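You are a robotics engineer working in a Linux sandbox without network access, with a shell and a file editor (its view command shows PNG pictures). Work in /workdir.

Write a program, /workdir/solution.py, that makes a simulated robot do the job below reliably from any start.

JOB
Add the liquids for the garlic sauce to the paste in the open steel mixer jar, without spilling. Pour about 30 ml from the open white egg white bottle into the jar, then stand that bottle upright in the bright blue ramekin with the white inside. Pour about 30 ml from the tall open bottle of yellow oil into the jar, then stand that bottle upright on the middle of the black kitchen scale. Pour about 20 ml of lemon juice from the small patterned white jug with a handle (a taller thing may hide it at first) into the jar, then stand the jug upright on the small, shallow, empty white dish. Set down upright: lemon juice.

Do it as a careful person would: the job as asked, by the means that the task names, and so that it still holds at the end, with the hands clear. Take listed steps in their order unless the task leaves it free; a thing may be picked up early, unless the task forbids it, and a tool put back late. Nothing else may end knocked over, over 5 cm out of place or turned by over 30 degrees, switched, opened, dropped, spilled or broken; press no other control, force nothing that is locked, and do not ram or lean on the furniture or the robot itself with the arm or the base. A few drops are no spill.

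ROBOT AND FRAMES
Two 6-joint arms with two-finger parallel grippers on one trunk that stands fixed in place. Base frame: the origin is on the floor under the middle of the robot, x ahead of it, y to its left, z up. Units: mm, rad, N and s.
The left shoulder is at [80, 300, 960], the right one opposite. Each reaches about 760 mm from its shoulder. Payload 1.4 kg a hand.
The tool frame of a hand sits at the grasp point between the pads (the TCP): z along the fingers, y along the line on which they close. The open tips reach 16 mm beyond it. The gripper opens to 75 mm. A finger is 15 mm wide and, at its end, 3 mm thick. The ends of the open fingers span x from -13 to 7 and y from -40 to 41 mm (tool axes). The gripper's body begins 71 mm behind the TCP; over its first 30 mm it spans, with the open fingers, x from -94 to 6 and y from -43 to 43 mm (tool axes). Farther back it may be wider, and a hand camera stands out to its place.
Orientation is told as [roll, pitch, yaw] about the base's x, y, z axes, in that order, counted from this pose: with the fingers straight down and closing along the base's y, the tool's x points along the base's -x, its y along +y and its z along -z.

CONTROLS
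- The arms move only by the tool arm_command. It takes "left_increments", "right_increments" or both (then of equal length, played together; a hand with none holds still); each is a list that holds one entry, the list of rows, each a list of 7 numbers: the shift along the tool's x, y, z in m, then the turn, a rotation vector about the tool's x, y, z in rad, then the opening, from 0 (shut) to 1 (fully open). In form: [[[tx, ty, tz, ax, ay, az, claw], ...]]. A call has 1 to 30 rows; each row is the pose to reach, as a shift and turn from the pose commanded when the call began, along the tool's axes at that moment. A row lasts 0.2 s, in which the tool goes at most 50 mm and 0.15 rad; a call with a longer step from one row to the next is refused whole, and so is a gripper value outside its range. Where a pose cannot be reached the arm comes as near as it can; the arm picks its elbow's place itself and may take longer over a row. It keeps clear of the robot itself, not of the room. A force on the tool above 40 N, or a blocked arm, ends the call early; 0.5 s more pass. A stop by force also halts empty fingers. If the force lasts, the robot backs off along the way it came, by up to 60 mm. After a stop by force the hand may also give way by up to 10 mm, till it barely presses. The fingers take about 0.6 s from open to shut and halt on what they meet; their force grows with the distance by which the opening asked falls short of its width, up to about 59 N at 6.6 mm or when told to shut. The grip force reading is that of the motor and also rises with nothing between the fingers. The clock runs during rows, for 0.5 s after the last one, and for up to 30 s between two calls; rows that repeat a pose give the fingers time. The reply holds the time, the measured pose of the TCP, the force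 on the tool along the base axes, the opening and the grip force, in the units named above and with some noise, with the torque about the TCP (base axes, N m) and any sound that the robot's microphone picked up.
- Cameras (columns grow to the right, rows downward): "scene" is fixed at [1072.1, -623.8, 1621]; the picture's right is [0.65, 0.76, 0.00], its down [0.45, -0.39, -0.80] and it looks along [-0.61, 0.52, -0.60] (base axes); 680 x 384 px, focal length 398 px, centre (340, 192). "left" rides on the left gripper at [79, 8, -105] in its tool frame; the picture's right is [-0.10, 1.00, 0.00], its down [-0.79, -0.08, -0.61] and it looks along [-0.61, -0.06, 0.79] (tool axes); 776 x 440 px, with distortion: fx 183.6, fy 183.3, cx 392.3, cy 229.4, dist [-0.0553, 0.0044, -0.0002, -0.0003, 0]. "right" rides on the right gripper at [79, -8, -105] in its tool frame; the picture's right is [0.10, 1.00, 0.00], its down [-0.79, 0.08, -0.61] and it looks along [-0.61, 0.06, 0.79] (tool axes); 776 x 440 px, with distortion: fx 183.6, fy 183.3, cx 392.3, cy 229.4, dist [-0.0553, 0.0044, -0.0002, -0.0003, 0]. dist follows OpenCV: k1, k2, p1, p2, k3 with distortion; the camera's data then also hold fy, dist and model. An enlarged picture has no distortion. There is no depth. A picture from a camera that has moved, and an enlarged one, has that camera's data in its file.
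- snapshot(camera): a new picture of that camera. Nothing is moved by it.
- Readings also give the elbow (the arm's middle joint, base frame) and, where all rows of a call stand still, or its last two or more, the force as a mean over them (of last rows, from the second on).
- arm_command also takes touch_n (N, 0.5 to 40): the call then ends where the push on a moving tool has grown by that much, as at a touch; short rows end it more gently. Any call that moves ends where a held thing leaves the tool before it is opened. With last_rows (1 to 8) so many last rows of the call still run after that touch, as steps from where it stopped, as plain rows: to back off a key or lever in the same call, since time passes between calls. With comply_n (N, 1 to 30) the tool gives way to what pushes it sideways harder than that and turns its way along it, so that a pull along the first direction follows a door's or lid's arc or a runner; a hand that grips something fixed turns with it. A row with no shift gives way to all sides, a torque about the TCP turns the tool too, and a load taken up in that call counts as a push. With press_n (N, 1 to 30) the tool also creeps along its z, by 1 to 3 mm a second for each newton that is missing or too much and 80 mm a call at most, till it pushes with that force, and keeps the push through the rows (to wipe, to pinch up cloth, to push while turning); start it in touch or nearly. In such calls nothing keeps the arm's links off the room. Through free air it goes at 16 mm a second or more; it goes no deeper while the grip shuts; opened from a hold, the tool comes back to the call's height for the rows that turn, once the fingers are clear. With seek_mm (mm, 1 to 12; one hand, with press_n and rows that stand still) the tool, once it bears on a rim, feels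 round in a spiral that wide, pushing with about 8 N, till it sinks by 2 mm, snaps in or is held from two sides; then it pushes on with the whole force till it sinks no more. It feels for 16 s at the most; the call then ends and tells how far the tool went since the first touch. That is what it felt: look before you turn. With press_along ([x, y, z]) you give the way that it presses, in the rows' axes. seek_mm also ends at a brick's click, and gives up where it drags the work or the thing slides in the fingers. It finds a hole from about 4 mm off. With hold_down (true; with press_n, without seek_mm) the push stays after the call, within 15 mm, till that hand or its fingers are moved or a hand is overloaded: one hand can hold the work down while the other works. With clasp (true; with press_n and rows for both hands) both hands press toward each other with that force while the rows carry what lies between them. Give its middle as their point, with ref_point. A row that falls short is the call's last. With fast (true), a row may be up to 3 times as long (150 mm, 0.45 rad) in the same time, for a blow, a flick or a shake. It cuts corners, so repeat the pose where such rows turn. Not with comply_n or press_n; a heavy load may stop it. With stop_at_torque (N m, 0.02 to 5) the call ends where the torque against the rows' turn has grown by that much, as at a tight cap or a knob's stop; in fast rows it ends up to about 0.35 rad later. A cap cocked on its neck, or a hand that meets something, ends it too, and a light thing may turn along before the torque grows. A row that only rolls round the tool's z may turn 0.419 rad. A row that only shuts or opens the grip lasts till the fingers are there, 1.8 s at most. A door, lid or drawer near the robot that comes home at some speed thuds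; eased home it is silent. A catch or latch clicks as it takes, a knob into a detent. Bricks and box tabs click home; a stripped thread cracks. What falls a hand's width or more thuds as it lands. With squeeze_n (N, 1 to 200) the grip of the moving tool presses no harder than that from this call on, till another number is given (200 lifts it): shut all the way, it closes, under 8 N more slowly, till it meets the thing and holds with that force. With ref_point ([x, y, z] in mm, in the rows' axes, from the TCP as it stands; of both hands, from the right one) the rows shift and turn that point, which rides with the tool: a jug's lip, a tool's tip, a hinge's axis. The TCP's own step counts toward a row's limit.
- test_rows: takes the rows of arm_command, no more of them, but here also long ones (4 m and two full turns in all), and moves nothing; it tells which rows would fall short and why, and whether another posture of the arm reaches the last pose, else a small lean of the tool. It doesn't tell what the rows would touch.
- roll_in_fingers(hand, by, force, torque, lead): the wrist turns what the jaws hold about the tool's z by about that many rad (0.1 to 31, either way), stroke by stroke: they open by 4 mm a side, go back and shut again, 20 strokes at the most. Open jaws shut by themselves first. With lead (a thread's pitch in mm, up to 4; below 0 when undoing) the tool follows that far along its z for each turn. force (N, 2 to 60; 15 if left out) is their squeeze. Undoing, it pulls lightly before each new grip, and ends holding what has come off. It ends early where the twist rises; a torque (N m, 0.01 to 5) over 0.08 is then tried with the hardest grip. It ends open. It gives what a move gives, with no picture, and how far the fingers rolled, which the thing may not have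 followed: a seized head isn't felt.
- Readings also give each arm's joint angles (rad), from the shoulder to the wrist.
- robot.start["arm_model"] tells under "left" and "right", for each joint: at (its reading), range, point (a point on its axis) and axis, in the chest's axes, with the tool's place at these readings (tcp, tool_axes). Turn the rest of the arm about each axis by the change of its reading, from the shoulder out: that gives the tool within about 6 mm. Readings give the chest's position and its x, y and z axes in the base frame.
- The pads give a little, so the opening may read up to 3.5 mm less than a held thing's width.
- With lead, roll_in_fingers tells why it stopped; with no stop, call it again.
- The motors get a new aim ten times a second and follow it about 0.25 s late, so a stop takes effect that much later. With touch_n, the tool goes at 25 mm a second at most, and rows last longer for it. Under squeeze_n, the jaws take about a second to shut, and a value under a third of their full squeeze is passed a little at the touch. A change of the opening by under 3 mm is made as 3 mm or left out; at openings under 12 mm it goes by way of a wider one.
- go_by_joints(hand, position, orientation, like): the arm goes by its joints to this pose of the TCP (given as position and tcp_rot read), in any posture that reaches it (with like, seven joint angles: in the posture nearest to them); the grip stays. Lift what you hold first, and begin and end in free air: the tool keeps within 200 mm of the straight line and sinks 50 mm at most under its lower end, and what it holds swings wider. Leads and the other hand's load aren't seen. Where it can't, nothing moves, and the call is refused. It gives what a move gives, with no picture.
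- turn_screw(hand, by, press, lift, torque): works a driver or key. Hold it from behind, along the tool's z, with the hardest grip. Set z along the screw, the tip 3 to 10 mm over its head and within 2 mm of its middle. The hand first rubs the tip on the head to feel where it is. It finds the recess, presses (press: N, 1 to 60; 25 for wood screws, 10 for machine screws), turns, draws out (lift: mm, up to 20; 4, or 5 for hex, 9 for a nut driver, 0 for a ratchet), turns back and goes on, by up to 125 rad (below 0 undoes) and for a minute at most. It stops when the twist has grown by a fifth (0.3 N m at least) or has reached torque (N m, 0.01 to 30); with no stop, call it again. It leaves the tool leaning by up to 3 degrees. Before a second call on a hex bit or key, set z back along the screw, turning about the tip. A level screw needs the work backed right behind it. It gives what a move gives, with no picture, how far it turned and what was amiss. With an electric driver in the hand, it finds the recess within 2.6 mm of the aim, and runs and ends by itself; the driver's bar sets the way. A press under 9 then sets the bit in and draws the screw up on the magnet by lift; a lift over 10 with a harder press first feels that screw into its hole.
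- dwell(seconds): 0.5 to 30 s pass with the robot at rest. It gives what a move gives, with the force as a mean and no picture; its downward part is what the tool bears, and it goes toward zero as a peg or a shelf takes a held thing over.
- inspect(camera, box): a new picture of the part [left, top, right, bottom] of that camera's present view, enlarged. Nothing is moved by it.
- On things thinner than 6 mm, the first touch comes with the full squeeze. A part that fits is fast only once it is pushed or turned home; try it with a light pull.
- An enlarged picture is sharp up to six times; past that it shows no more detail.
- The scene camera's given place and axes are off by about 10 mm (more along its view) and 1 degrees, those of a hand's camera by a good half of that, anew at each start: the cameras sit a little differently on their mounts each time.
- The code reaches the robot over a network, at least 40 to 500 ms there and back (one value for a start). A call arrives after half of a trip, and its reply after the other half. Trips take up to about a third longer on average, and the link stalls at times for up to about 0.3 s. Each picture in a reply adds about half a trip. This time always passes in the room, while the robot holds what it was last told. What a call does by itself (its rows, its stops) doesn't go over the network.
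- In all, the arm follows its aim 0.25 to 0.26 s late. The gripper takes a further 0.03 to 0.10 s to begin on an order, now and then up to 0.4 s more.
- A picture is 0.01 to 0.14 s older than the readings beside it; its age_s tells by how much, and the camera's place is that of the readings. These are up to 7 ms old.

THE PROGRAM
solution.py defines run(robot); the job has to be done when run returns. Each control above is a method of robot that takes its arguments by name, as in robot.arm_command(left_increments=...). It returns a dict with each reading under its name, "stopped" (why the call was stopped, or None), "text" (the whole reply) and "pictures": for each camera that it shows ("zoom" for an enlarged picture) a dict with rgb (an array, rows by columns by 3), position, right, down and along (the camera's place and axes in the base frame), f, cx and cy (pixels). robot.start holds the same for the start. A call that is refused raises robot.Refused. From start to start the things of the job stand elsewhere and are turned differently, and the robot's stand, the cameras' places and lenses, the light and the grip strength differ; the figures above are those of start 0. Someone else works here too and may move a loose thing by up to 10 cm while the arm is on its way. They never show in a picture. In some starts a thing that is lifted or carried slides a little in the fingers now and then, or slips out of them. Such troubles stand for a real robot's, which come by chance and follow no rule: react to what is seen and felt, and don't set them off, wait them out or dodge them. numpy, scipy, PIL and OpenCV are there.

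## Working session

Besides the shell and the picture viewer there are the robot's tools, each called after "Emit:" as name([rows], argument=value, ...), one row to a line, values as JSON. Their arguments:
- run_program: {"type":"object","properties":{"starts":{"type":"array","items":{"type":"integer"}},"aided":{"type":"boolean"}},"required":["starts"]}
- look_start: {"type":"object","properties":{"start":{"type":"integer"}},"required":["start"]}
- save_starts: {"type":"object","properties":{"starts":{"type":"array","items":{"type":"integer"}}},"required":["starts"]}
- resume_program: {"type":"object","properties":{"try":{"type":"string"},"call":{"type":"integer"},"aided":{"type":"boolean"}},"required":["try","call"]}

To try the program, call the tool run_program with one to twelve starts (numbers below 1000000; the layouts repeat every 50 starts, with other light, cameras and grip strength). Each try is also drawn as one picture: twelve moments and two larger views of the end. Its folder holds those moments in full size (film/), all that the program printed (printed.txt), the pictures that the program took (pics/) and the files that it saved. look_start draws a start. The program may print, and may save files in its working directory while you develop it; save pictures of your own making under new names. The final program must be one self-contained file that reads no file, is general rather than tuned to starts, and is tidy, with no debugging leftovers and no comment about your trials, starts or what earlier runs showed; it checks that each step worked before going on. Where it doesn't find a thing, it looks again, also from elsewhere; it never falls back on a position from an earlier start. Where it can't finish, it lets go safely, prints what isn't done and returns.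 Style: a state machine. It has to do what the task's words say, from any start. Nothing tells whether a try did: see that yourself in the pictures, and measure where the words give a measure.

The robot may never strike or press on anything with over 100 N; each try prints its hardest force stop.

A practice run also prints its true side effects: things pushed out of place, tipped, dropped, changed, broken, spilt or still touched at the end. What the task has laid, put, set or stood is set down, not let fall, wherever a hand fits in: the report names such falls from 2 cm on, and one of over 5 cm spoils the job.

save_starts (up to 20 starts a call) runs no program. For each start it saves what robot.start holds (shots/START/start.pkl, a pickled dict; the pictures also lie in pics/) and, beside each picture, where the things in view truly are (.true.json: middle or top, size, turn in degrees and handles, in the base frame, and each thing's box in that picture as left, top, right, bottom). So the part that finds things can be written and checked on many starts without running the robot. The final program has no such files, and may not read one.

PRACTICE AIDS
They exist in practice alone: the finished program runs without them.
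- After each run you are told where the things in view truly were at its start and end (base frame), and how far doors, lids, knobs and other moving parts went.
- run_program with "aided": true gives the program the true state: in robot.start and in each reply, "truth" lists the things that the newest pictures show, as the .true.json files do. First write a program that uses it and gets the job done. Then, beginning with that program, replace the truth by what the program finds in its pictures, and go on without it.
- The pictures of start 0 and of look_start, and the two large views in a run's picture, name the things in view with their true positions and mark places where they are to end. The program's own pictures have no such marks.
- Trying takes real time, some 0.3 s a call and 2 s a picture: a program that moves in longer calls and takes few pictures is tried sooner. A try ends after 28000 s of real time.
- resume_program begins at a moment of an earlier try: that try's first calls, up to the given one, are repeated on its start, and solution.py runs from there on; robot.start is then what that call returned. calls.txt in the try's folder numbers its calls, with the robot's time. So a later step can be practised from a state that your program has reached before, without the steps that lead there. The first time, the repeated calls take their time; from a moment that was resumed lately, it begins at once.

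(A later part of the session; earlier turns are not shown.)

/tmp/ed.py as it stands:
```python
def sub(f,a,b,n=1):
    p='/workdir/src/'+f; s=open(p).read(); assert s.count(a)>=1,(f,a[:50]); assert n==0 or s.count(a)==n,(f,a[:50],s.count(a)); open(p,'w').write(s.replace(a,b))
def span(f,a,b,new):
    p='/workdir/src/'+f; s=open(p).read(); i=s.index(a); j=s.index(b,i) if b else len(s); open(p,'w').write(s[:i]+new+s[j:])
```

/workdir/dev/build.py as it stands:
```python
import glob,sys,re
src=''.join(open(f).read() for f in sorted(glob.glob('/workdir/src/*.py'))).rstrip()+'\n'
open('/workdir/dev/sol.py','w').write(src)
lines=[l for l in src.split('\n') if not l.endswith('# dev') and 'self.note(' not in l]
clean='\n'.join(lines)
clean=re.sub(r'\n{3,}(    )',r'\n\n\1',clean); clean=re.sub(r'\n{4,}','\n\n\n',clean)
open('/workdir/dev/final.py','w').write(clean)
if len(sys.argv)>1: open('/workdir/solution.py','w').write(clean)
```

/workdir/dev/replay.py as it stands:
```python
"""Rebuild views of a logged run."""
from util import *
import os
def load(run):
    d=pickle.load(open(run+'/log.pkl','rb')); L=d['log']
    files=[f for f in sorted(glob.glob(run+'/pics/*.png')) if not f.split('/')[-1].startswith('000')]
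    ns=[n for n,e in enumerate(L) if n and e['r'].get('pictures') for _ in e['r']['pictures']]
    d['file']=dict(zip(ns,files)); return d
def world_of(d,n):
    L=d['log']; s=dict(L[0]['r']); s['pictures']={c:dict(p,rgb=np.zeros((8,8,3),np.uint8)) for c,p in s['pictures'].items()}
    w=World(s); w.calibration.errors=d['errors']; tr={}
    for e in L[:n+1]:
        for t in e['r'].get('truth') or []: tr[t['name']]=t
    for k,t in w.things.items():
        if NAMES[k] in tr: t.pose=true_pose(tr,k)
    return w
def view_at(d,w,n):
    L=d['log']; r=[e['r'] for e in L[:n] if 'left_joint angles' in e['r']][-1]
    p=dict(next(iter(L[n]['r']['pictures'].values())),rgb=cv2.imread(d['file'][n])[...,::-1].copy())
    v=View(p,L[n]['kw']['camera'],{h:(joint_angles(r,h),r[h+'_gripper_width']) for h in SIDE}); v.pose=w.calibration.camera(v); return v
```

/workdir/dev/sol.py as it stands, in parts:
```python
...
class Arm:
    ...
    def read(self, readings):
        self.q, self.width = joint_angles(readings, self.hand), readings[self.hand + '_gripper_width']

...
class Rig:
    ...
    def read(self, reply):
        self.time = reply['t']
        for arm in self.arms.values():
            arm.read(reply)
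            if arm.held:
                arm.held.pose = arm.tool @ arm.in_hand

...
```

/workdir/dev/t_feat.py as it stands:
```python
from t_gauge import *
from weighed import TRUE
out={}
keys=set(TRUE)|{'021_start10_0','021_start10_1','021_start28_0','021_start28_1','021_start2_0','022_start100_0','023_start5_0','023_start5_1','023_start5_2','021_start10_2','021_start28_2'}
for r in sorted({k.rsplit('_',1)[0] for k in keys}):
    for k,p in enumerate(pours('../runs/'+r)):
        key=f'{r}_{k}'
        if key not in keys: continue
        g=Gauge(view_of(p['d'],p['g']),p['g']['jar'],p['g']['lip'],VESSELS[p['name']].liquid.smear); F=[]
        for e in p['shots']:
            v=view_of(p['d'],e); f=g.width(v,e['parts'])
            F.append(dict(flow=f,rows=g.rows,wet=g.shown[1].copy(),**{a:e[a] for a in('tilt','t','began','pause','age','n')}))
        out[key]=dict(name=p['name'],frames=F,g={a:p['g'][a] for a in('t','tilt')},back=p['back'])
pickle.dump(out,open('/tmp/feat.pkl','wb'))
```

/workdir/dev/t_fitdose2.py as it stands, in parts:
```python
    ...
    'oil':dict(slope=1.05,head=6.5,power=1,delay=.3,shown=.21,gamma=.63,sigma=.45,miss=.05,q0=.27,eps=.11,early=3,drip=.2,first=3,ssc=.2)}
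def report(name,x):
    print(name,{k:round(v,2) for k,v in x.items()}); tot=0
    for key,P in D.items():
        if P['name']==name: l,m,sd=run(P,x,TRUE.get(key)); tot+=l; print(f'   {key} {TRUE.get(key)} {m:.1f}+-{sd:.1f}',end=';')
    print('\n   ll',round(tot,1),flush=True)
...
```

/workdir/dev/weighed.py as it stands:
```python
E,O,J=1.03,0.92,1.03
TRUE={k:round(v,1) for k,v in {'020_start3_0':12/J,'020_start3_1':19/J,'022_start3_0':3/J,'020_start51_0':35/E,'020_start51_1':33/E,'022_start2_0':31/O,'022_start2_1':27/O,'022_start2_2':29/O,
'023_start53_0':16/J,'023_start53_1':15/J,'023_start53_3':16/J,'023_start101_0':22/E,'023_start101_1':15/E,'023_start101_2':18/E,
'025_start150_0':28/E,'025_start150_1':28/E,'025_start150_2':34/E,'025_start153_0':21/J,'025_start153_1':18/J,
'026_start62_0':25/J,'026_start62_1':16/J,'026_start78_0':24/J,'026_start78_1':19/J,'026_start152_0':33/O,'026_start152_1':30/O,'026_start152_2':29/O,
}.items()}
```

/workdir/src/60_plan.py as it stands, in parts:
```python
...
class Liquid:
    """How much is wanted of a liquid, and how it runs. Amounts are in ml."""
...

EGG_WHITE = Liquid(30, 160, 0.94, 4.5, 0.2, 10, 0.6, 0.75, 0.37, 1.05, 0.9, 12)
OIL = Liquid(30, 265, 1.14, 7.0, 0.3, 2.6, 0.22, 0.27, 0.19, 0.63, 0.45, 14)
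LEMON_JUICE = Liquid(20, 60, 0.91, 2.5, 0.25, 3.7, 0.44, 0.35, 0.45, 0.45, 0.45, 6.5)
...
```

```bash
cd /workdir/dev; python3 - <<'E'
s=open('weighed.py').read()
s=s.replace("}.items()}","""'030_start200_0':27/E,'030_start200_1':26/E,'030_start201_0':26/E,'030_start201_1':27/E,'030_start250_0':31/E,'030_start250_1':29/E,
'030_start65_0':23/O,'030_start65_1':19/J,'030_start67_0':25/O,'030_start67_1':22/J,'030_start56_0':26/O,'030_start56_1':22/J,
}.items()}""")
open('weighed.py','w').write(s)
E
python3 build.py; time python3 t_gauge.py cache 030; python3 t_dose.py | grep -v 'true None' | cut -c1-230
```

```text
020_start3_0 jug true 11.7 est 15.0+-2.2 fill 64 sum 6 rows 184 onset 60.4/63.0 end 69.3 0.5 0.5 0.3 0.8 0.9 0.4 0.6 0.6 0.5
020_start3_1 jug true 18.4 est 17.9+-2.3 fill 52 sum 6 rows 154 onset 75.7/52.2 end 75.7 0.1 0.0 0.0 0.0 0.0 0.0 0.5 0.8 0.4 0.6 0.1 0.0 1.2 0.7 0.4 0.3
020_start51_0 egg true 34.0 est 28.8+-3.1 fill 146 sum 10 rows 221 onset 77.4/78.5 end 83.4 0.3 1.3 0.9 0.3 0.9 1.1 0.7 0.9 0.8 0.9 1.0 0.7 0.5 1.0
020_start51_1 egg true 32.0 est 29.7+-3.2 fill 113 sum 11 rows 217 onset 82.1/83.8 end 87.5 0.7 1.1 0.7 0.9 0.5 0.8 0.4 1.1 0.7 0.6 1.0 0.4 0.4 0.8 0.8 1.1
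022_start2_0 oil true 33.7 est 34.0+-4.6 fill 227 sum 6 rows 205 onset 86.9/87.4 end 88.7 0.5 0.3 0.6 0.2 0.6 0.3 0.3 0.0 0.2 0.4 0.2 0.3 0.1 0.4 0.3 0.4 0.1 0.1 0.1 0.6
022_start2_1 oil true 29.3 est 31.4+-2.4 fill 204 sum 6 rows 204 onset 87.7/87.9 end 89.2 0.4 0.3 0.1 0.2 0.2 0.1 0.2 0.7 0.6 0.5 0.3 0.2 0.2 0.3 0.3 0.2 0.2 0.2 0.3 0.1 0.1 0.2 0.3 0.3
022_start2_2 oil true 31.5 est 29.2+-2.2 fill 162 sum 6 rows 201 onset 89.3/89.3 end 90.8 0.2 0.0 0.0 0.4 0.3 0.1 0.1 0.1 0.2 0.5 0.4 0.2 0.3 0.5 0.4 0.2 0.5 0.3 0.2 0.3 0.6 0.3 0.6 0.2
022_start3_0 jug true 2.9 est 1.9+-0.8 fill 58 sum 1 rows 189 onset 64.0/64.0 end 65.4 0.3 0.6
023_start101_0 egg true 21.4 est 25.3+-2.6 fill 144 sum 10 rows 182 onset 78.6/79.5 end 82.6 0.6 0.4 0.6 0.5 1.0 0.5 0.7 0.0 0.5 0.4 0.4 1.0 0.0 0.0 0.6 0.0 1.0
023_start101_1 egg true 14.6 est 15.1+-1.5 fill 116 sum 4 rows 218 onset 80.8/81.3 end 84.7 0.2 0.4 0.1 0.2 0.0 0.2 0.1 0.0 0.2 0.0 0.3 0.1 0.0 0.3 0.0 0.5 0.0 0.8
023_start101_2 egg true 17.5 est 19.4+-1.6 fill 110 sum 5 rows 222 onset 81.7/82.7 end 86.3 0.2 0.3 0.1 0.1 0.0 0.3 0.0 0.5 0.2 0.0 0.2 0.0 0.0 0.3 0.0 0.5 0.0 0.6 0.7
023_start53_0 jug true 15.5 est 17.6+-1.8 fill 63 sum 11 rows 168 onset 61.5/63.2 end 70.4 0.3 0.7 0.1 0.4 0.8 0.4 0.3 0.3 0.6 1.8 0.5 0.3 0.0 0.0 0.0 1.1 0.9 0.3 0.6 0.5 0.0 0.9
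023_start53_1 jug true 14.6 est 15.7+-1.5 fill 46 sum 7 rows 141 onset 68.4/69.2 end 76.5 0.5 0.3 0.0 0.4 0.0 0.5 0.1 0.2 0.3 0.5 0.9 0.3 0.0 0.0 0.0 0.4 0.0 0.5 0.4 0.3 0.6 0.6
023_start53_3 jug true 15.5 est 16.7+-1.3 fill 28 sum 8 rows 67 onset 76.1/76.9 end 85.6 0.3 0.3 0.3 0.3 1.0 0.5 0.6 0.6 0.4 0.5 0.3 0.7 0.3 0.0 0.4 0.0 0.3 0.3 0.0 0.9 0.4 0.0
025_start150_0 egg true 27.2 est 30.0+-3.4 fill 154 sum 10 rows 113 onset 75.2/77.6 end 81.7 0.4 0.9 0.9 0.3 1.0 1.6 0.3 1.2 1.3 0.8 0.4 0.0
025_start150_1 egg true 27.2 est 29.8+-4.2 fill 125 sum 14 rows 107 onset 79.8/81.9 end 85.5 0.9 0.0 1.6 0.0 1.8 1.4 1.5 1.5 1.8 1.6 0.0
025_start150_2 egg true 33.0 est 29.9+-3.4 fill 88 sum 14 rows 82 onset 84.2/85.9 end 90.7 0.3 0.8 0.0 1.8 1.3 1.5 1.5 1.4 1.1 1.6 1.3 0.0
025_start153_0 jug true 20.4 est 20.4+-2.8 fill 53 sum 8 rows 192 onset 64.4/67.6 end 76.0 0.2 0.4 0.9 0.8 0.2 1.7 0.7 0.8 0.7 0.6 0.9 0.2
025_start153_1 jug true 17.5 est 20.0+-2.8 fill 32 sum 9 rows 94 onset 74.9/77.0 end 86.0 0.6 0.6 0.8 1.6 0.7 1.6 1.5 0.5 0.7
026_start152_0 oil true 35.9 est 33.0+-7.1 fill 302 sum 4 rows 206 onset 82.9/84.3 end 85.6 0.3 0.0 0.1 0.4 0.2 0.3
026_start152_1 oil true 32.6 est 32.9+-6.5 fill 245 sum 5 rows 203 onset 85.5/86.6 end 87.5 0.4 0.2 0.1 0.5 0.2 0.4 0.2
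026_start152_2 oil true 31.5 est 33.1+-8.2 fill 211 sum 6 rows 204 onset 87.2/88.5 end 89.1 0.8 0.5 0.4 0.0 0.2
026_start62_0 jug true 24.3 est 20.7+-3.1 fill 49 sum 11 rows 90 onset 67.1/70.1 end 77.9 1.8 0.3 0.4 0.8 0.7 0.3 1.0 1.5
026_start62_1 jug true 15.5 est 17.2+-2.9 fill 28 sum 8 rows 72 onset 75.4/78.3 end 86.3 0.5 0.3 1.1 1.0 0.6 1.5
026_start78_0 jug true 23.3 est 20.2+-2.9 fill 56 sum 9 rows 93 onset 63.6/66.6 end 74.3 0.3 1.1 0.5 1.1 0.5 0.6
026_start78_1 jug true 18.4 est 20.6+-3.3 fill 34 sum 5 rows 96 onset 73.1/76.1 end 85.1 0.4 0.4 0.6 0.0 0.6 0.2
030_start200_0 egg true 26.2 est 29.8+-3.7 fill 141 sum 10 rows 152 onset 78.1/79.4 end 83.3 0.1 0.8 0.7 0.7 0.7 1.0 1.0 0.0 0.8 0.6 0.7 0.0
030_start200_1 egg true 25.2 est 29.5+-2.4 fill 113 sum 11 rows 125 onset 80.9/81.7 end 87.1 0.2 0.1 0.0 1.4 0.0 1.1 0.0 1.3 0.0 0.8 1.3 0.0 1.6
030_start201_0 egg true 25.2 est 29.8+-3.7 fill 169 sum 8 rows 172 onset 73.1/74.8 end 79.8 0.3 0.0 0.3 0.0 0.4 0.5 0.7 0.9 0.4 0.6 0.0 0.3
030_start201_1 egg true 26.2 est 29.7+-2.4 fill 137 sum 13 rows 164 onset 77.4/78.6 end 83.8 0.5 0.2 0.2 0.0 0.2 0.6 0.0 1.5 0.0 1.0 1.2 0.0 1.2 1.2
030_start250_0 egg true 30.1 est 29.6+-3.0 fill 185 sum 11 rows 138 onset 69.4/72.2 end 77.7 0.1 1.1 0.0 0.8 1.0 0.8 1.1 1.0 0.8 1.2 0.0 0.0 1.2 0.0
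030_start250_1 egg true 28.2 est 29.7+-2.7 fill 153 sum 10 rows 107 onset 76.6/78.1 end 81.9 0.8 0.4 0.4 0.4 1.2 1.1 0.5 0.8 0.7 0.0 0.0 1.3 1.1 0.0
030_start56_0 oil true 28.3 est 29.5+-4.2 fill 274 sum 5 rows 204 onset 84.9/85.3 end 86.6 0.3 0.2 0.2 0.2 0.0 0.1 0.5 0.6 0.4 0.5 0.2 0.4 0.2 0.2 0.1 0.4 0.0
030_start56_1 jug true 21.4 est 19.8+-2.6 fill 55 sum 3 rows 178 onset 63.8/65.7 end 74.9 0.1 0.7 0.0 0.1 0.2 0.1 0.2 0.3 0.0 0.1 0.4 0.2
030_start65_0 oil true 25.0 est 29.6+-2.1 fill 242 sum 3 rows 207 onset 86.0/86.4 end 87.9 0.2 0.1 0.1 0.0 0.2 0.2 0.0 0.2 0.1 0.2 0.3 0.3 0.3 0.5 0.3 0.3 0.3 0.3
030_start65_1 jug true 18.4 est 18.8+-2.2 fill 71 sum 8 rows 110 onset 56.0/58.8 end 67.8 0.3 0.0 0.5 1.6 0.4 0.2 0.0 1.1 1.0 1.0 0.7 0.5 0.8
030_start67_0 oil true 27.2 est 29.4+-4.6 fill 301 sum 7 rows 211 onset 83.5/84.3 end 85.4 0.2 0.1 0.3 0.2 0.3 0.2 0.3 0.2 0.6 0.5 0.3 0.3 0.4 0.4
030_start67_1 jug true 21.4 est 20.0+-2.2 fill 67 sum 8 rows 168 onset 59.2/61.7 end 70.1 0.2 0.5 1.4 0.1 0.9 1.0 0.2 0.7 0.1 0.3
real	0m17.738s
user	0m17.162s
sys	0m0.292s
```

```bash
cd /workdir/dev; time python3 t_feat.py; python3 - <<'E'
s=open('t_fitdose2.py').read()
import re
a=s.index("X0={"); b=s.index("def report")
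s=s[:a]+"""X0={'egg':dict(slope=.94,head=4.5,power=1,delay=.2,shown=.37,gamma=1.05,sigma=.45,miss=.05,q0=.75,eps=.08,early=10,drip=.6,first=5.5,ssc=.22),
    'jug':dict(slope=.91,head=2.5,power=1,delay=.25,shown=.45,gamma=.45,sigma=.45,miss=.05,q0=.35,eps=.08,early=3.7,drip=.44,first=5.5,ssc=.22),
    'oil':dict(slope=1.14,head=7,power=1,delay=.3,shown=.19,gamma=.63,sigma=.45,miss=.05,q0=.27,eps=.08,early=2.6,drip=.22,first=5.5,ssc=.22)}
"""+s[b:]
open('t_fitdose2.py','w').write(s)
E
(timeout 560 python3 t_fitdose2.py egg slope,head,shown,gamma,q0,miss,early,drip > /tmp/e.txt &  timeout 560 python3 t_fitdose2.py oil slope,head,shown,gamma,q0,miss,early,drip > /tmp/o.txt; wait); cat /tmp/e.txt /tmp/o.txt
```

```text
egg {'slope': 0.94, 'head': 4.5, 'power': 1, 'delay': 0.2, 'shown': 0.37, 'gamma': 1.05, 'sigma': 0.45, 'miss': 0.05, 'q0': 0.75, 'eps': 0.08, 'early': 10, 'drip': 0.6, 'first': 5.5, 'ssc': 0.22}
   020_start51_0 34.0 28.7+-3.1;   020_start51_1 32.0 29.3+-3.1;   021_start10_0 None 30.4+-4.1;   021_start2_0 None 21.7+-3.0;   021_start28_0 None 19.9+-2.5;   022_start100_0 None 16.9+-2.0;   023_start101_0 21.4 25.2+-2.6;   023_start101_1 14.6 15.0+-1.4;   023_start101_2 17.5 19.3+-1.5;   023_start5_0 None 22.8+-2.0;   025_start150_0 27.2 29.9+-3.4;   025_start150_1 27.2 29.2+-4.0;   025_start150_2 33.0 29.3+-3.1;   030_start200_0 26.2 29.6+-3.6;   030_start200_1 25.2 29.3+-2.3;   030_start201_0 25.2 30.0+-3.8;   030_start201_1 26.2 29.6+-2.3;   030_start250_0 30.1 29.8+-3.2;   030_start250_1 28.2 29.6+-2.7;
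   ll -339.4
egg {'slope': 0.9, 'head': 3.86, 'power': 1, 'delay': 0.2, 'shown': 0.37, 'gamma': 1.16, 'sigma': 0.45, 'miss': 0.04, 'q0': 0.92, 'eps': 0.08, 'early': 12.35, 'drip': 0.64, 'first': 5.5, 'ssc': 0.22}
   020_start51_0 34.0 28.2+-3.0;   020_start51_1 32.0 29.0+-2.9;   021_start10_0 None 29.9+-3.8;   021_start2_0 None 21.2+-2.7;   021_start28_0 None 19.9+-2.4;   022_start100_0 None 17.0+-1.9;   023_start101_0 21.4 25.3+-2.5;   023_start101_1 14.6 14.7+-1.6;   023_start101_2 17.5 19.5+-1.5;   023_start5_0 None 22.9+-1.9;   025_start150_0 27.2 29.0+-3.0;   025_start150_1 27.2 28.4+-3.3;   025_start150_2 33.0 28.7+-2.8;   030_start200_0 26.2 29.0+-3.3;   030_start200_1 25.2 28.3+-2.1;   030_start201_0 25.2 28.2+-4.2;   030_start201_1 26.2 27.2+-2.0;   030_start250_0 30.1 29.5+-2.9;   030_start250_1 28.2 29.6+-2.5;
   ll -332.5
oil {'slope': 1.14, 'head': 7, 'power': 1, 'delay': 0.3, 'shown': 0.19, 'gamma': 0.63, 'sigma': 0.45, 'miss': 0.05, 'q0': 0.27, 'eps': 0.08, 'early': 2.6, 'drip': 0.22, 'first': 5.5, 'ssc': 0.22}
   021_start10_1 None 42.1+-15.7;   021_start28_1 None 48.3+-14.2;   022_start2_0 33.7 33.7+-4.5;   022_start2_1 29.3 31.3+-2.3;   022_start2_2 31.5 29.1+-2.0;   023_start5_1 None 33.6+-4.4;   026_start152_0 35.9 34.2+-7.6;   026_start152_1 32.6 32.6+-6.4;   026_start152_2 31.5 31.9+-7.6;   030_start56_0 28.3 29.6+-4.4;   030_start65_0 25.0 29.6+-2.1;   030_start67_0 27.2 29.7+-4.7;
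   ll -232.7
oil {'slope': 1.25, 'head': 9.55, 'power': 1, 'delay': 0.3, 'shown': 0.2, 'gamma': 0.61, 'sigma': 0.45, 'miss': 0.03, 'q0': 0.29, 'eps': 0.08, 'early': 2.5, 'drip': 0.22, 'first': 5.5, 'ssc': 0.22}
   021_start10_1 None 39.0+-13.6;   021_start28_1 None 45.6+-12.3;   022_start2_0 33.7 32.5+-4.3;   022_start2_1 29.3 31.8+-2.5;   022_start2_2 31.5 28.3+-1.8;   023_start5_1 None 32.9+-4.2;   026_start152_0 35.9 34.0+-7.3;   026_start152_1 32.6 32.6+-6.7;   026_start152_2 31.5 29.4+-7.2;   030_start56_0 28.3 29.0+-4.6;   030_start65_0 25.0 27.9+-2.2;   030_start67_0 27.2 29.5+-4.8;
   ll -227.7
real	0m49.707s
user	0m46.926s
sys	0m0.873s
```

```bash
cd /workdir/dev; python3 - <<'E'
from ed import *
sub('60_plan.py',"EGG_WHITE = Liquid(30, 160, 0.94, 4.5, 0.2, 10, 0.6, 0.75, 0.37, 1.05, 0.9, 12)","EGG_WHITE = Liquid(30, 160, 0.9, 3.9, 0.2, 12, 0.62, 0.9, 0.37, 1.15, 0.9, 11.5)")
sub('60_plan.py',"OIL = Liquid(30, 265, 1.14, 7.0, 0.3, 2.6, 0.22, 0.27, 0.19, 0.63, 0.45, 14)","OIL = Liquid(30, 265, 1.2, 9.0, 0.3, 2.5, 0.22, 0.29, 0.2, 0.61, 0.45, 15)")
E
python3 build.py; python3 t_dose.py | grep -v 'true None' | cut -c1-60; grep -n -B22 -A12 '^405' ../runs/030_start65/notes.txt | cut -c1-170; sed -n 1,30p ../runs/030_start56/notes.txt | cut -c1-200; cat calls.py; sed -n 125,195p ../src/80_job.py
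```

```text
020_start3_0 jug true 11.7 est 15.0+-2.2 fill 64 sum 6 rows 
020_start3_1 jug true 18.4 est 17.9+-2.3 fill 52 sum 6 rows 
020_start51_0 egg true 34.0 est 28.4+-3.0 fill 140 sum 10 ro
020_start51_1 egg true 32.0 est 29.3+-3.0 fill 108 sum 11 ro
022_start2_0 oil true 33.7 est 32.9+-4.7 fill 239 sum 6 rows
022_start2_1 oil true 29.3 est 31.5+-2.8 fill 215 sum 6 rows
022_start2_2 oil true 31.5 est 28.3+-2.3 fill 171 sum 6 rows
022_start3_0 jug true 2.9 est 1.9+-0.8 fill 58 sum 1 rows 18
023_start101_0 egg true 21.4 est 25.4+-2.6 fill 138 sum 10 r
023_start101_1 egg true 14.6 est 14.7+-1.6 fill 111 sum 4 ro
023_start101_2 egg true 17.5 est 19.5+-1.5 fill 105 sum 5 ro
023_start53_0 jug true 15.5 est 17.6+-1.8 fill 63 sum 11 row
023_start53_1 jug true 14.6 est 15.7+-1.5 fill 46 sum 7 rows
023_start53_3 jug true 15.5 est 16.7+-1.3 fill 28 sum 8 rows
025_start150_0 egg true 27.2 est 29.1+-3.0 fill 147 sum 10 r
025_start150_1 egg true 27.2 est 29.1+-3.7 fill 119 sum 14 r
025_start150_2 egg true 33.0 est 29.3+-3.0 fill 84 sum 14 ro
025_start153_0 jug true 20.4 est 20.4+-2.8 fill 53 sum 8 row
025_start153_1 jug true 17.5 est 20.0+-2.8 fill 32 sum 9 row
026_start152_0 oil true 35.9 est 31.3+-7.1 fill 318 sum 4 ro
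026_start152_1 oil true 32.6 est 32.4+-6.7 fill 259 sum 5 ro
026_start152_2 oil true 31.5 est 31.5+-8.0 fill 221 sum 6 ro
026_start62_0 jug true 24.3 est 20.7+-3.1 fill 49 sum 11 row
026_start62_1 jug true 15.5 est 17.2+-2.9 fill 28 sum 8 rows
026_start78_0 jug true 23.3 est 20.2+-2.9 fill 56 sum 9 rows
026_start78_1 jug true 18.4 est 20.6+-3.3 fill 34 sum 5 rows
030_start200_0 egg true 26.2 est 29.3+-3.4 fill 135 sum 10 r
030_start200_1 egg true 25.2 est 28.5+-2.2 fill 108 sum 11 r
030_start201_0 egg true 25.2 est 28.4+-4.2 fill 160 sum 8 ro
030_start201_1 egg true 26.2 est 27.4+-2.1 fill 130 sum 13 r
030_start250_0 egg true 30.1 est 29.3+-2.8 fill 177 sum 11 r
030_start250_1 egg true 28.2 est 29.6+-2.5 fill 147 sum 10 r
030_start56_0 oil true 28.3 est 28.8+-4.8 fill 289 sum 5 row
030_start56_1 jug true 21.4 est 19.8+-2.6 fill 55 sum 3 rows
030_start65_0 oil true 25.0 est 27.9+-2.2 fill 254 sum 3 row
030_start65_1 jug true 18.4 est 18.8+-2.2 fill 71 sum 8 rows
030_start67_0 oil true 27.2 est 28.7+-4.7 fill 318 sum 7 row
030_start67_1 jug true 21.4 est 20.0+-2.2 fill 67 sum 8 rows
248-368 held 0.92 0.90 0.08 [-0.  -0.2 -0.  -0.  -0.   0. ] 2.01 49.00
249-368 sight jar 0.55 0.32 [ 3.4  3.2 -1.7  0.1 -0.   0. ]
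250-368 STATE tip_over 352.40
251-370 held 0.46 0.47 0.87 [-0.5 -1.2  0.3 -0.5  0.3 -0. ] 1.27 49.00
252-373 watch left 126 0.57 0.73 [-2.1 -7.5  1.5 -0.9 -1.   3.4]
253-373 STATE pour 356.30
254-375    t 358.20 cmd 52.85 tilt 52.78 flow 0.00 model 0.01 poured 0.01 fill 58.75 rows 110
255-377    t 359.90 cmd 55.85 tilt 55.97 flow 0.00 model 0.01 poured 0.00 fill 57.56 rows 110
256-379    t 361.70 cmd 58.85 tilt 58.76 flow 0.25 model 0.68 poured 0.33 fill 70.17 rows 110
257-381    t 362.60 cmd 59.81 tilt 59.86 flow 0.00 model 0.40 poured 0.29 fill 61.16 rows 110
258-383    t 363.60 cmd 60.72 tilt 60.80 flow 0.55 model 1.40 poured 1.65 fill 71.31 rows 110
259-385    t 364.50 cmd 61.31 tilt 61.13 flow 1.62 model 1.29 poured 2.89 fill 71.71 rows 110
260-387    t 365.40 cmd 62.22 tilt 62.23 flow 0.42 model 1.89 poured 4.07 fill 71.76 rows 110
261-389    t 366.50 cmd 62.68 tilt 62.93 flow 0.22 model 1.81 poured 6.05 fill 71.94 rows 110
262-391    t 367.40 cmd 63.33 tilt 63.35 flow 0.00 model 1.66 poured 7.27 fill 71.84 rows 110
263-393    t 368.40 cmd 64.14 tilt 64.15 flow 1.07 model 1.85 poured 8.59 fill 71.61 rows 110
264-395    t 369.40 cmd 64.83 tilt 65.11 flow 1.00 model 2.13 poured 10.08 fill 71.40 rows 110
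265-397    t 370.30 cmd 65.27 tilt 65.11 flow 0.97 model 1.48 poured 11.42 fill 71.21 rows 110
266-399    t 371.20 cmd 66.36 tilt 66.44 flow 0.66 model 2.33 poured 12.80 fill 71.26 rows 110
267-401    t 372.20 cmd 66.65 tilt 66.44 flow 0.48 model 1.52 poured 14.80 fill 71.36 rows 110
268-403    t 373.10 cmd 67.73 tilt 67.84 flow 0.81 model 2.41 poured 16.07 fill 71.31 rows 110
269-pour: the jar no longer looks as it did
270:405 STATE recover 374.00
271:405 STATE tip_back 374.00
272-408 poured 18.83
273-408 STATE choose 379.90
274-408 STATE carry_to_goal 379.90
275-414 stays scale 1.17 [0.84 0.84 0.73] [0.45 1.00 0.80]
276-414 stays jar 1.25 [0.55 0.57 0.58 0.58 0.62] [0.86 1.00 1.00 1.00 0.36]
277-415 held 0.51 0.61 0.30 [-5.5 -4.9 -0.8  0.5  0.6  0. ] 1.62 49.00
278-418 sight scale 0.00 0.00 [-0.  0. -0. -0. -0. -0.]
279-421 stays scale 0.91 [0.84 0.72] [1.00 0.79]
280-423 sight scale 0.98 0.43 [ 3.6 -1.3  1.4 -0.3  0.  -0.1]
281-425 sight scale 0.97 0.61 [-4.2  0.  -0.4 -0.4  0.  -0.2]
282-426 STATE set_down 404.30
283-427 held 0.56 0.55 0.87 [-0.2 -0.  -0.5 -0.1 -0.6  0. ] 1.47 49.00
  0 STATE survey 0.00
 20 find jar 4.70 [0.67 0.57 0.62 0.62 0.62 0.63 0.56 0.58 0.57 0.67 0.64 0.71 0.61 0.55 0.58 0.56]
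 20 find oil 3.18 [0.40 0.42 0.49 0.45 0.58 0.57 0.63 0.36 0.57 0.50 0.59 0.56 0.63 0.50 0.62]
 20 find egg 3.03 [0.49 0.51 0.60 0.38 0.48 0.50 0.51 0.57 0.64 0.26 0.55 0.62 0.51 0.65]
 20 find ramekin 2.94 [0.59 0.58 0.76 0.41 0.46 0.72 0.73 0.65 0.70 0.48]
 20 find scale 3.67 [0.73 0.73 0.82 0.85 0.91 0.84 0.82 0.91 0.91 0.92 0.84]
 20 find dish 4.42 [0.75 0.66 0.76 0.74 0.88 0.83 0.88 0.67 0.83]
 20 find jug 1.87 [0.43 0.55 0.51 0.53 0.61 0.40 0.60 0.41 0.56 0.45 0.62]
 20 STATE choose 19.70
   vs truth: shift [8.  0.9] egg[-1.2  0.7] oil[ 0.4 -1.1] jug[0.6 0.4]-2d jar[0. 0.]0d ramekin[0.1 1. ] dish[-0.4 -1.8] scale[-0.6 -1.9]0d missing []
 20 STATE approach 19.70
 25 stays jar 1.31 [0.66 0.61 0.64 0.56 0.58] [0.32 1.00 0.79 1.00 1.00]
 25 stays scale 1.73 [0.86 0.90 0.75 0.85] [0.41 0.90 0.85 0.94]
 25 stays oil 0.87 [0.57 0.63 0.42 0.48] [0.79 1.00 0.69 0.97]
 25 grip 20.00 right 13.26 72 39
 27 sight oil 0.50 0.90 [ 0.3  2.7 -1.   0.3 -0.   0. ]
 29 sight oil 0.59 0.96 [-1.5 -0.6 -1.1  0.3  0.   0. ]
 30 STATE reach_in 53.00
 31 sight oil 0.63 0.92 [-0.4 -2.1  3.1  0.6  0.1 -0. ]
 34 sight oil 0.64 0.87 [-1.8  1.5  0.1  0.6  0.1 -0. ]
 36 sight oil 0.42 0.63 [ 7.2 -2.   3.7  1.   0.6 -0. ]
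 38 STATE close 60.60
 39 closed 60.20
 40 sight oil 0.28 0.72 [-9.1  2.5 -0.2  0.   0.3 -0. ]
 43 stays oil 0.02 [0.30 0.31 0.28] [0.55 0.35 0.72]
 43 find oil -0.00 [0.25 0.32 0.28]
close: the oil is not where it was
 43 STATE recover 62.20
 50 stays jar 1.24 [0.66 0.61 0.65 0.56 0.54] [0.32 1.00 0.79 1.00 0.79]
 50 stays scale 0.76 [0.80 0.56 0.93] [0.42 1.00 0.39]
from replay import *
import sys
d=load('../runs/'+sys.argv[1]); ims=[]
crop=eval(sys.argv[5]) if len(sys.argv)>5 else None
for n in eval('['+sys.argv[2]+']'):
    f=d['file'][n]; im=cv2.imread(f)
    if crop and im.shape[1]==776 and 'zoom' not in f: im=im[crop[1]:crop[3],crop[0]:crop[2]]
    if 'zoom' not in f and 'scene' not in f: im=im[::-1,::-1].copy()
    cv2.putText(im,str(n),(3,16),0,0.6,(0,255,255),2); ims.append(im)
mont(ims,int(sys.argv[3]),out='../pics/a.png',scale=float(sys.argv[4]))
    def watch_from(self, wide, close=None):
        """Train the camera of a wide view on the jar, as it shows there or in a closer view."""
        jar = self.things['jar']
        match = self.world.spot(jar, close or wide)
        if match.score < SURE:
            self.sight(jar)
        watch = Watch(self.rig, self.way, wide, match.pose if match.score > LIKELY else jar.pose)
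        self.note('watch', wide.camera, watch.rows, match.score, match.seen, difference(match.pose, jar.pose) / [1, 1, 1, DEG, DEG, DEG])
        return watch

    def hold_is_safe(self):
        tool = inv(self.arm.in_hand)
        return tool[2, 3] < self.vessel.highest_grip and np.hypot(*tool[:2, 3]) < 19

    def check_hold(self, view=None):
        self.sight_held(view)
        if not self.hold_is_safe():
            raise Failed('the %s has slid in the fingers' % self.vessel.label)

    # ------------------------------------------------------------ moving

    def space(self, arm, *but):
        return Space(self.rig, arm, but, arm.held, arm.in_hand, arm.width)

    def travel(self, arm, goal, toward=None):
        """Go round what stands in the way; near the end, look now and then whether the thing ahead is still there."""
        space = self.space(arm)
        if space.room(arm.tool[None])[0] < 4:
            steps = [shift(up * Z + draw * inward(arm, arm.tool)) @ arm.tool for up, draw in ((30, 0), (20, 25), (0, 35))]
            self.rig.move(arm, [max(steps, key=lambda T: space.room(T[None])[0])], SLOW)
        route = space.route(arm.tool, goal)
        if route is None:
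            raise Failed('no free way for the %s hand' % arm.hand)
        path = densely([arm.tool, *route])
        left = np.cumsum(np.linalg.norm(np.diff(path[::-1, :3, 3], axis=0), axis=1))[::-1]
        stops = [np.count_nonzero(left > rest) for rest in (180, 80) if toward and left[0] > rest + 40]
        for k, leg in enumerate(np.split(path[1:], stops)):
            if k:
                self.sight(toward)
            self.rig.move(arm, list(leg), SLOW if arm.held else BRISK)

    def rest(self, arm):
        if np.abs(arm.q - LOOKOUTS[0]).max() > 0.1:
            self.travel(arm, self.world.calibration.tool(arm.hand, LOOKOUTS[0]))

    def tip(self, tilt):
        start, self.tilt = min(self.tilt, lean(self.thing.pose) / DEG), max(tilt, self.tilt)
        self.rig.move(self.arm, self.way.tools(np.linspace(start, tilt, 2 + int(abs(tilt - start) / 12))[1:]))
        self.tilt = tilt

    def tip_by(self, step, pace):
        poses, self.tilt = self.way.tools([self.tilt, self.tilt + step]), self.tilt + step
        self.rig.nudge(self.arm, *poses, pace)

    def lower(self, rim):
        """Stand the held vessel down, past a rim of this height, and take its weight off the arm."""
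        rig, arm = self.rig, self.arm
        T = self.stand @ inv(arm.in_hand)
        rig.settle(arm, raised(T, rim + 6))
        rig.move(arm, [raised(T, 6)], SLOW)
        if arm.tool[2, 3] < T[2, 3] + 16:
            rig.settle(arm, raised(T, 6))
            self.note('over', difference(arm.tool, T) / [1, 1, 1, DEG, DEG, DEG])
            rig.move(arm, [T], SLOW)
            arm.bias = np.zeros(6)
            rig.move(arm, [raised(T, -3)], SLOW, 0.0)
        self.note('down', difference(arm.tool, T) / [1, 1, 1, DEG, DEG, DEG], arm.bias / DEG)
        if arm.tool[2, 3] > T[2, 3] + 11:
            arm.bias = np.zeros(6)
            rig.move(arm, [raised(arm.tool, 20)], SLOW, self.vessel.weight)
            raise Failed('the %s did not come down' % self.vessel.label)
```

```bash
cd /workdir/dev; python3 calls.py 030_start65 373,399,401,403,405 3 0.55; cp ../pics/a.png ../pics/b.png;  python3 calls.py 030_start56 34,36,40,41,42,43 2 0.8; sed -n 30,62p ../runs/030_start56/notes.txt | cut -c1-160; cat ../src/40_world.py | sed -n 100,195p
```

```text
 50 stays scale 0.76 [0.80 0.56 0.93] [0.42 1.00 0.39]
 50 STATE choose 67.10
 50 STATE search 67.10
 57 find oil 0.45 [0.60 0.63]
 57 STATE choose 77.20
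 57 STATE approach 77.20
 63 stays jar 1.34 [0.66 0.61 0.65 0.58 0.60] [0.32 1.00 0.79 1.00 1.00]
 63 stays scale 1.64 [0.86 0.89 0.74 0.86] [0.39 0.86 0.77 0.91]
 63 stays oil 0.92 [0.58 0.61 0.47 0.47] [0.81 1.00 0.76 1.00]
 63 grip 20.01 right 18.58 80 31
 65 sight oil 0.52 0.94 [-0.7  2.5  0.2  0.4 -0.2 -0. ]
 67 sight oil 0.58 0.99 [ 0.1 -0.3 -0.8  0.3  0.   0. ]
 68 STATE reach_in 87.90
 69 sight oil 0.66 1.00 [-2.7 -0.3  1.8  0.2  0.1 -0. ]
 72 sight oil 0.62 0.90 [-0.6 -2.9 -0.5  0.2  0.3 -0. ]
 74 sight oil 0.47 0.74 [-0.5  1.9  2.7 -0.4  1.4 -0. ]
 75 STATE close 94.60
 76 closed 61.10
 77 sight oil 0.46 0.59 [ 4.   2.2  0.6 -0.2  0.4 -0. ]
 77 first 0.60 0.60 [-7.3 -0.8 -1.2 -1.3  4.6 -0. ]
 77 STATE lift 96.30
 79 held 0.60 0.61 0.59 [ 0.7 -0.5  0.1 -0.3 -0.5  0. ] 2.55 61.10
 79 STATE choose 99.10
 79 STATE carry_to_goal 99.10
 84 stays jar 1.22 [0.67 0.61 0.65 0.56 0.52] [0.32 1.00 0.79 1.00 0.81]
 84 stays scale 0.73 [0.87 0.88 0.72 0.06] [0.28 0.50 0.73 0.28]
 85 held 0.59 0.60 0.60 [ 0.7 -0.5  0.1 -0.3 -0.5  0. ] 2.55 61.10
 87 sight scale 0.97 0.31 [-0.3 -3.8 -0.4 -0.2 -0.  -0.6]
 89 sight scale 0.92 0.36 [-0.2 -0.3 -1.7  0.   0.2 -0.1]
 91 sight scale 0.94 0.57 [-3.6  1.7 -0.4 -0.2  0.2  0.2]
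 92 STATE set_down 114.80
 93 held 0.61 0.63 0.60 [-1.1 -0.7 -0.1 -0.4  0.6 -0. ] 2.35 61.10
 93 sight scale 0.91 0.37 [ 2.1 -1.7  1.2 -0.1  0.1 -0.1]
    @property
    def place(self):
        return np.r_[self.pose[:2, 3], azimuth(self.pose[:3, 0])]

    def parts(self):
        return [apply(self.pose, part) for part in self.shape.parts]

    def misfit(self, place):
        errors = difference(np.array([match.pose for match in self.matches]), standing(place))
        return np.einsum('nij,nj->ni', [match.weight for match in self.matches], errors)

    def settle(self, matches):
        """Stand the thing where these matches have it."""
        self.matches = matches
        self.pose = max(matches, key=lambda match: match.score * match.seen).pose
        self.pose = standing(least_squares(lambda place: damped(self.misfit(place)).ravel(), self.place, x_scale=[10, 10, 0.1]).x)


def evidence(shape, matches):
    return sum((match.score - 0.28) * match.seen + 0.2 * min(colour_support(match.view, shape, match.pose[None, :3, 3])[0], 0)
               for match in matches)


class World:
    """The things found so far, and the means to find them."""

    def __init__(self, start):
        self.calibration = Calibration(start)
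        self.things = {name: Thing(name) for name in SHAPES}

    def others(self, *but):
        return [thing for thing in self.things.values() if thing.pose is not None and thing not in but]

    def screen(self, views, thing):
        """Note what may hide a thing in these views. Round things count from their near side."""
        parts = [(part, min(other.shape.radius, 35)) for other in self.others(thing) for part in other.parts()]
        for view in views:
            view.screen([part + near * unit(view.eye - part) for part, near in parts] + self.calibration.robot_parts(view))

    def candidates(self, thing, views, allowed, blur):
        spread = (ROUGHLY if blur > 1 else CLOSELY) + (0 if thing.shape.round else TURNING)
        for starts in likely_poses(views, thing.shape, allowed, blur, 5):
            matches = [fit(view, thing.shape, start, spread, turned_part=not thing.shape.round) for view, start in zip(views, starts)]
            yield [match for match in matches if match.seen > 0.25]

    def find(self, thing, views, blur=1, near=None, least=0.55):
        """Search the counter, or the part of it near a place, for a thing."""
        self.screen(views, thing)
        allowed = np.ones(WORKTOP.shape[:2], bool) if near is None else np.linalg.norm(WORKTOP - near, axis=2) < 135
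        for other in self.others(thing):
            if other.pose[2, 3] < COUNTER + 25:
                allowed &= np.linalg.norm(WORKTOP[..., :2] - other.pose[:2, 3], axis=2) > 0.7 * (other.shape.span + thing.shape.span)
        matches = max(self.candidates(thing, views, allowed, blur), key=lambda matches: evidence(thing.shape, matches))
        self.note('find', thing.name, evidence(thing.shape, matches), [match.score for match in matches])
        if evidence(thing.shape, matches) < least or max(match.score for match in matches) < SURE:
            return False
        thing.settle([match for match in matches if match.score > LIKELY])
        return True

    def note(self, *words):  # dev
        pass  # dev

    def spot(self, thing, view, spread=NEARBY, reach=10):
        """Fit a thing in one view, close to where it is thought to be."""
        self.screen([view], thing)
        return fit(view, thing.shape, thing.pose, spread + thing.shape.turnable * TURNING, reach)

    def stays(self, thing, views):
        """Whether a thing is where it was, as far as these views tell. If they show it nearby, it is put there."""
        matches = [match for match in (self.spot(thing, view) for view in views) if match.seen > 0.25]
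        self.note('stays', thing.name, evidence(thing.shape, matches), [match.score for match in matches], [match.seen for match in matches])
        if sum((match.score - SURE) * match.seen for match in matches) >= 0:
            return True
        before = thing.pose[:3, 3]
        if not self.find(thing, views, near=before, least=max(0.22, evidence(thing.shape, matches) + 0.1)):
            return any(match.score > LIKELY for match in matches)
        self.refine(thing, views)
        return np.linalg.norm(thing.pose[:2, 3] - before[:2]) < 10

    def refine(self, thing, views):
        """Fit a found thing anew, with its turn."""
        self.screen(views, thing)
        start, shape = thing.pose, thing.shape
        if shape.turnable:
            angles = np.arange(0, 360, 6 if shape.round else 180) * DEG
            centres = {match.view: match.pose[:3, 3] for match in thing.matches}
            support = sum(turn_support(view, shape, pose(start[:3, :3], centres.get(view, start[:3, 3])), angles) for view in views)
            start = start @ pose(rot(Z, angles[np.argmax(support)]))
        matches = [fit(view, shape, start, CLOSELY + shape.turnable * TURNING, 7) for view in views]
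        matches = [match for match in matches if match.seen > 0.25 and match.score > LIKELY]
        if matches:
            thing.settle(matches)
```

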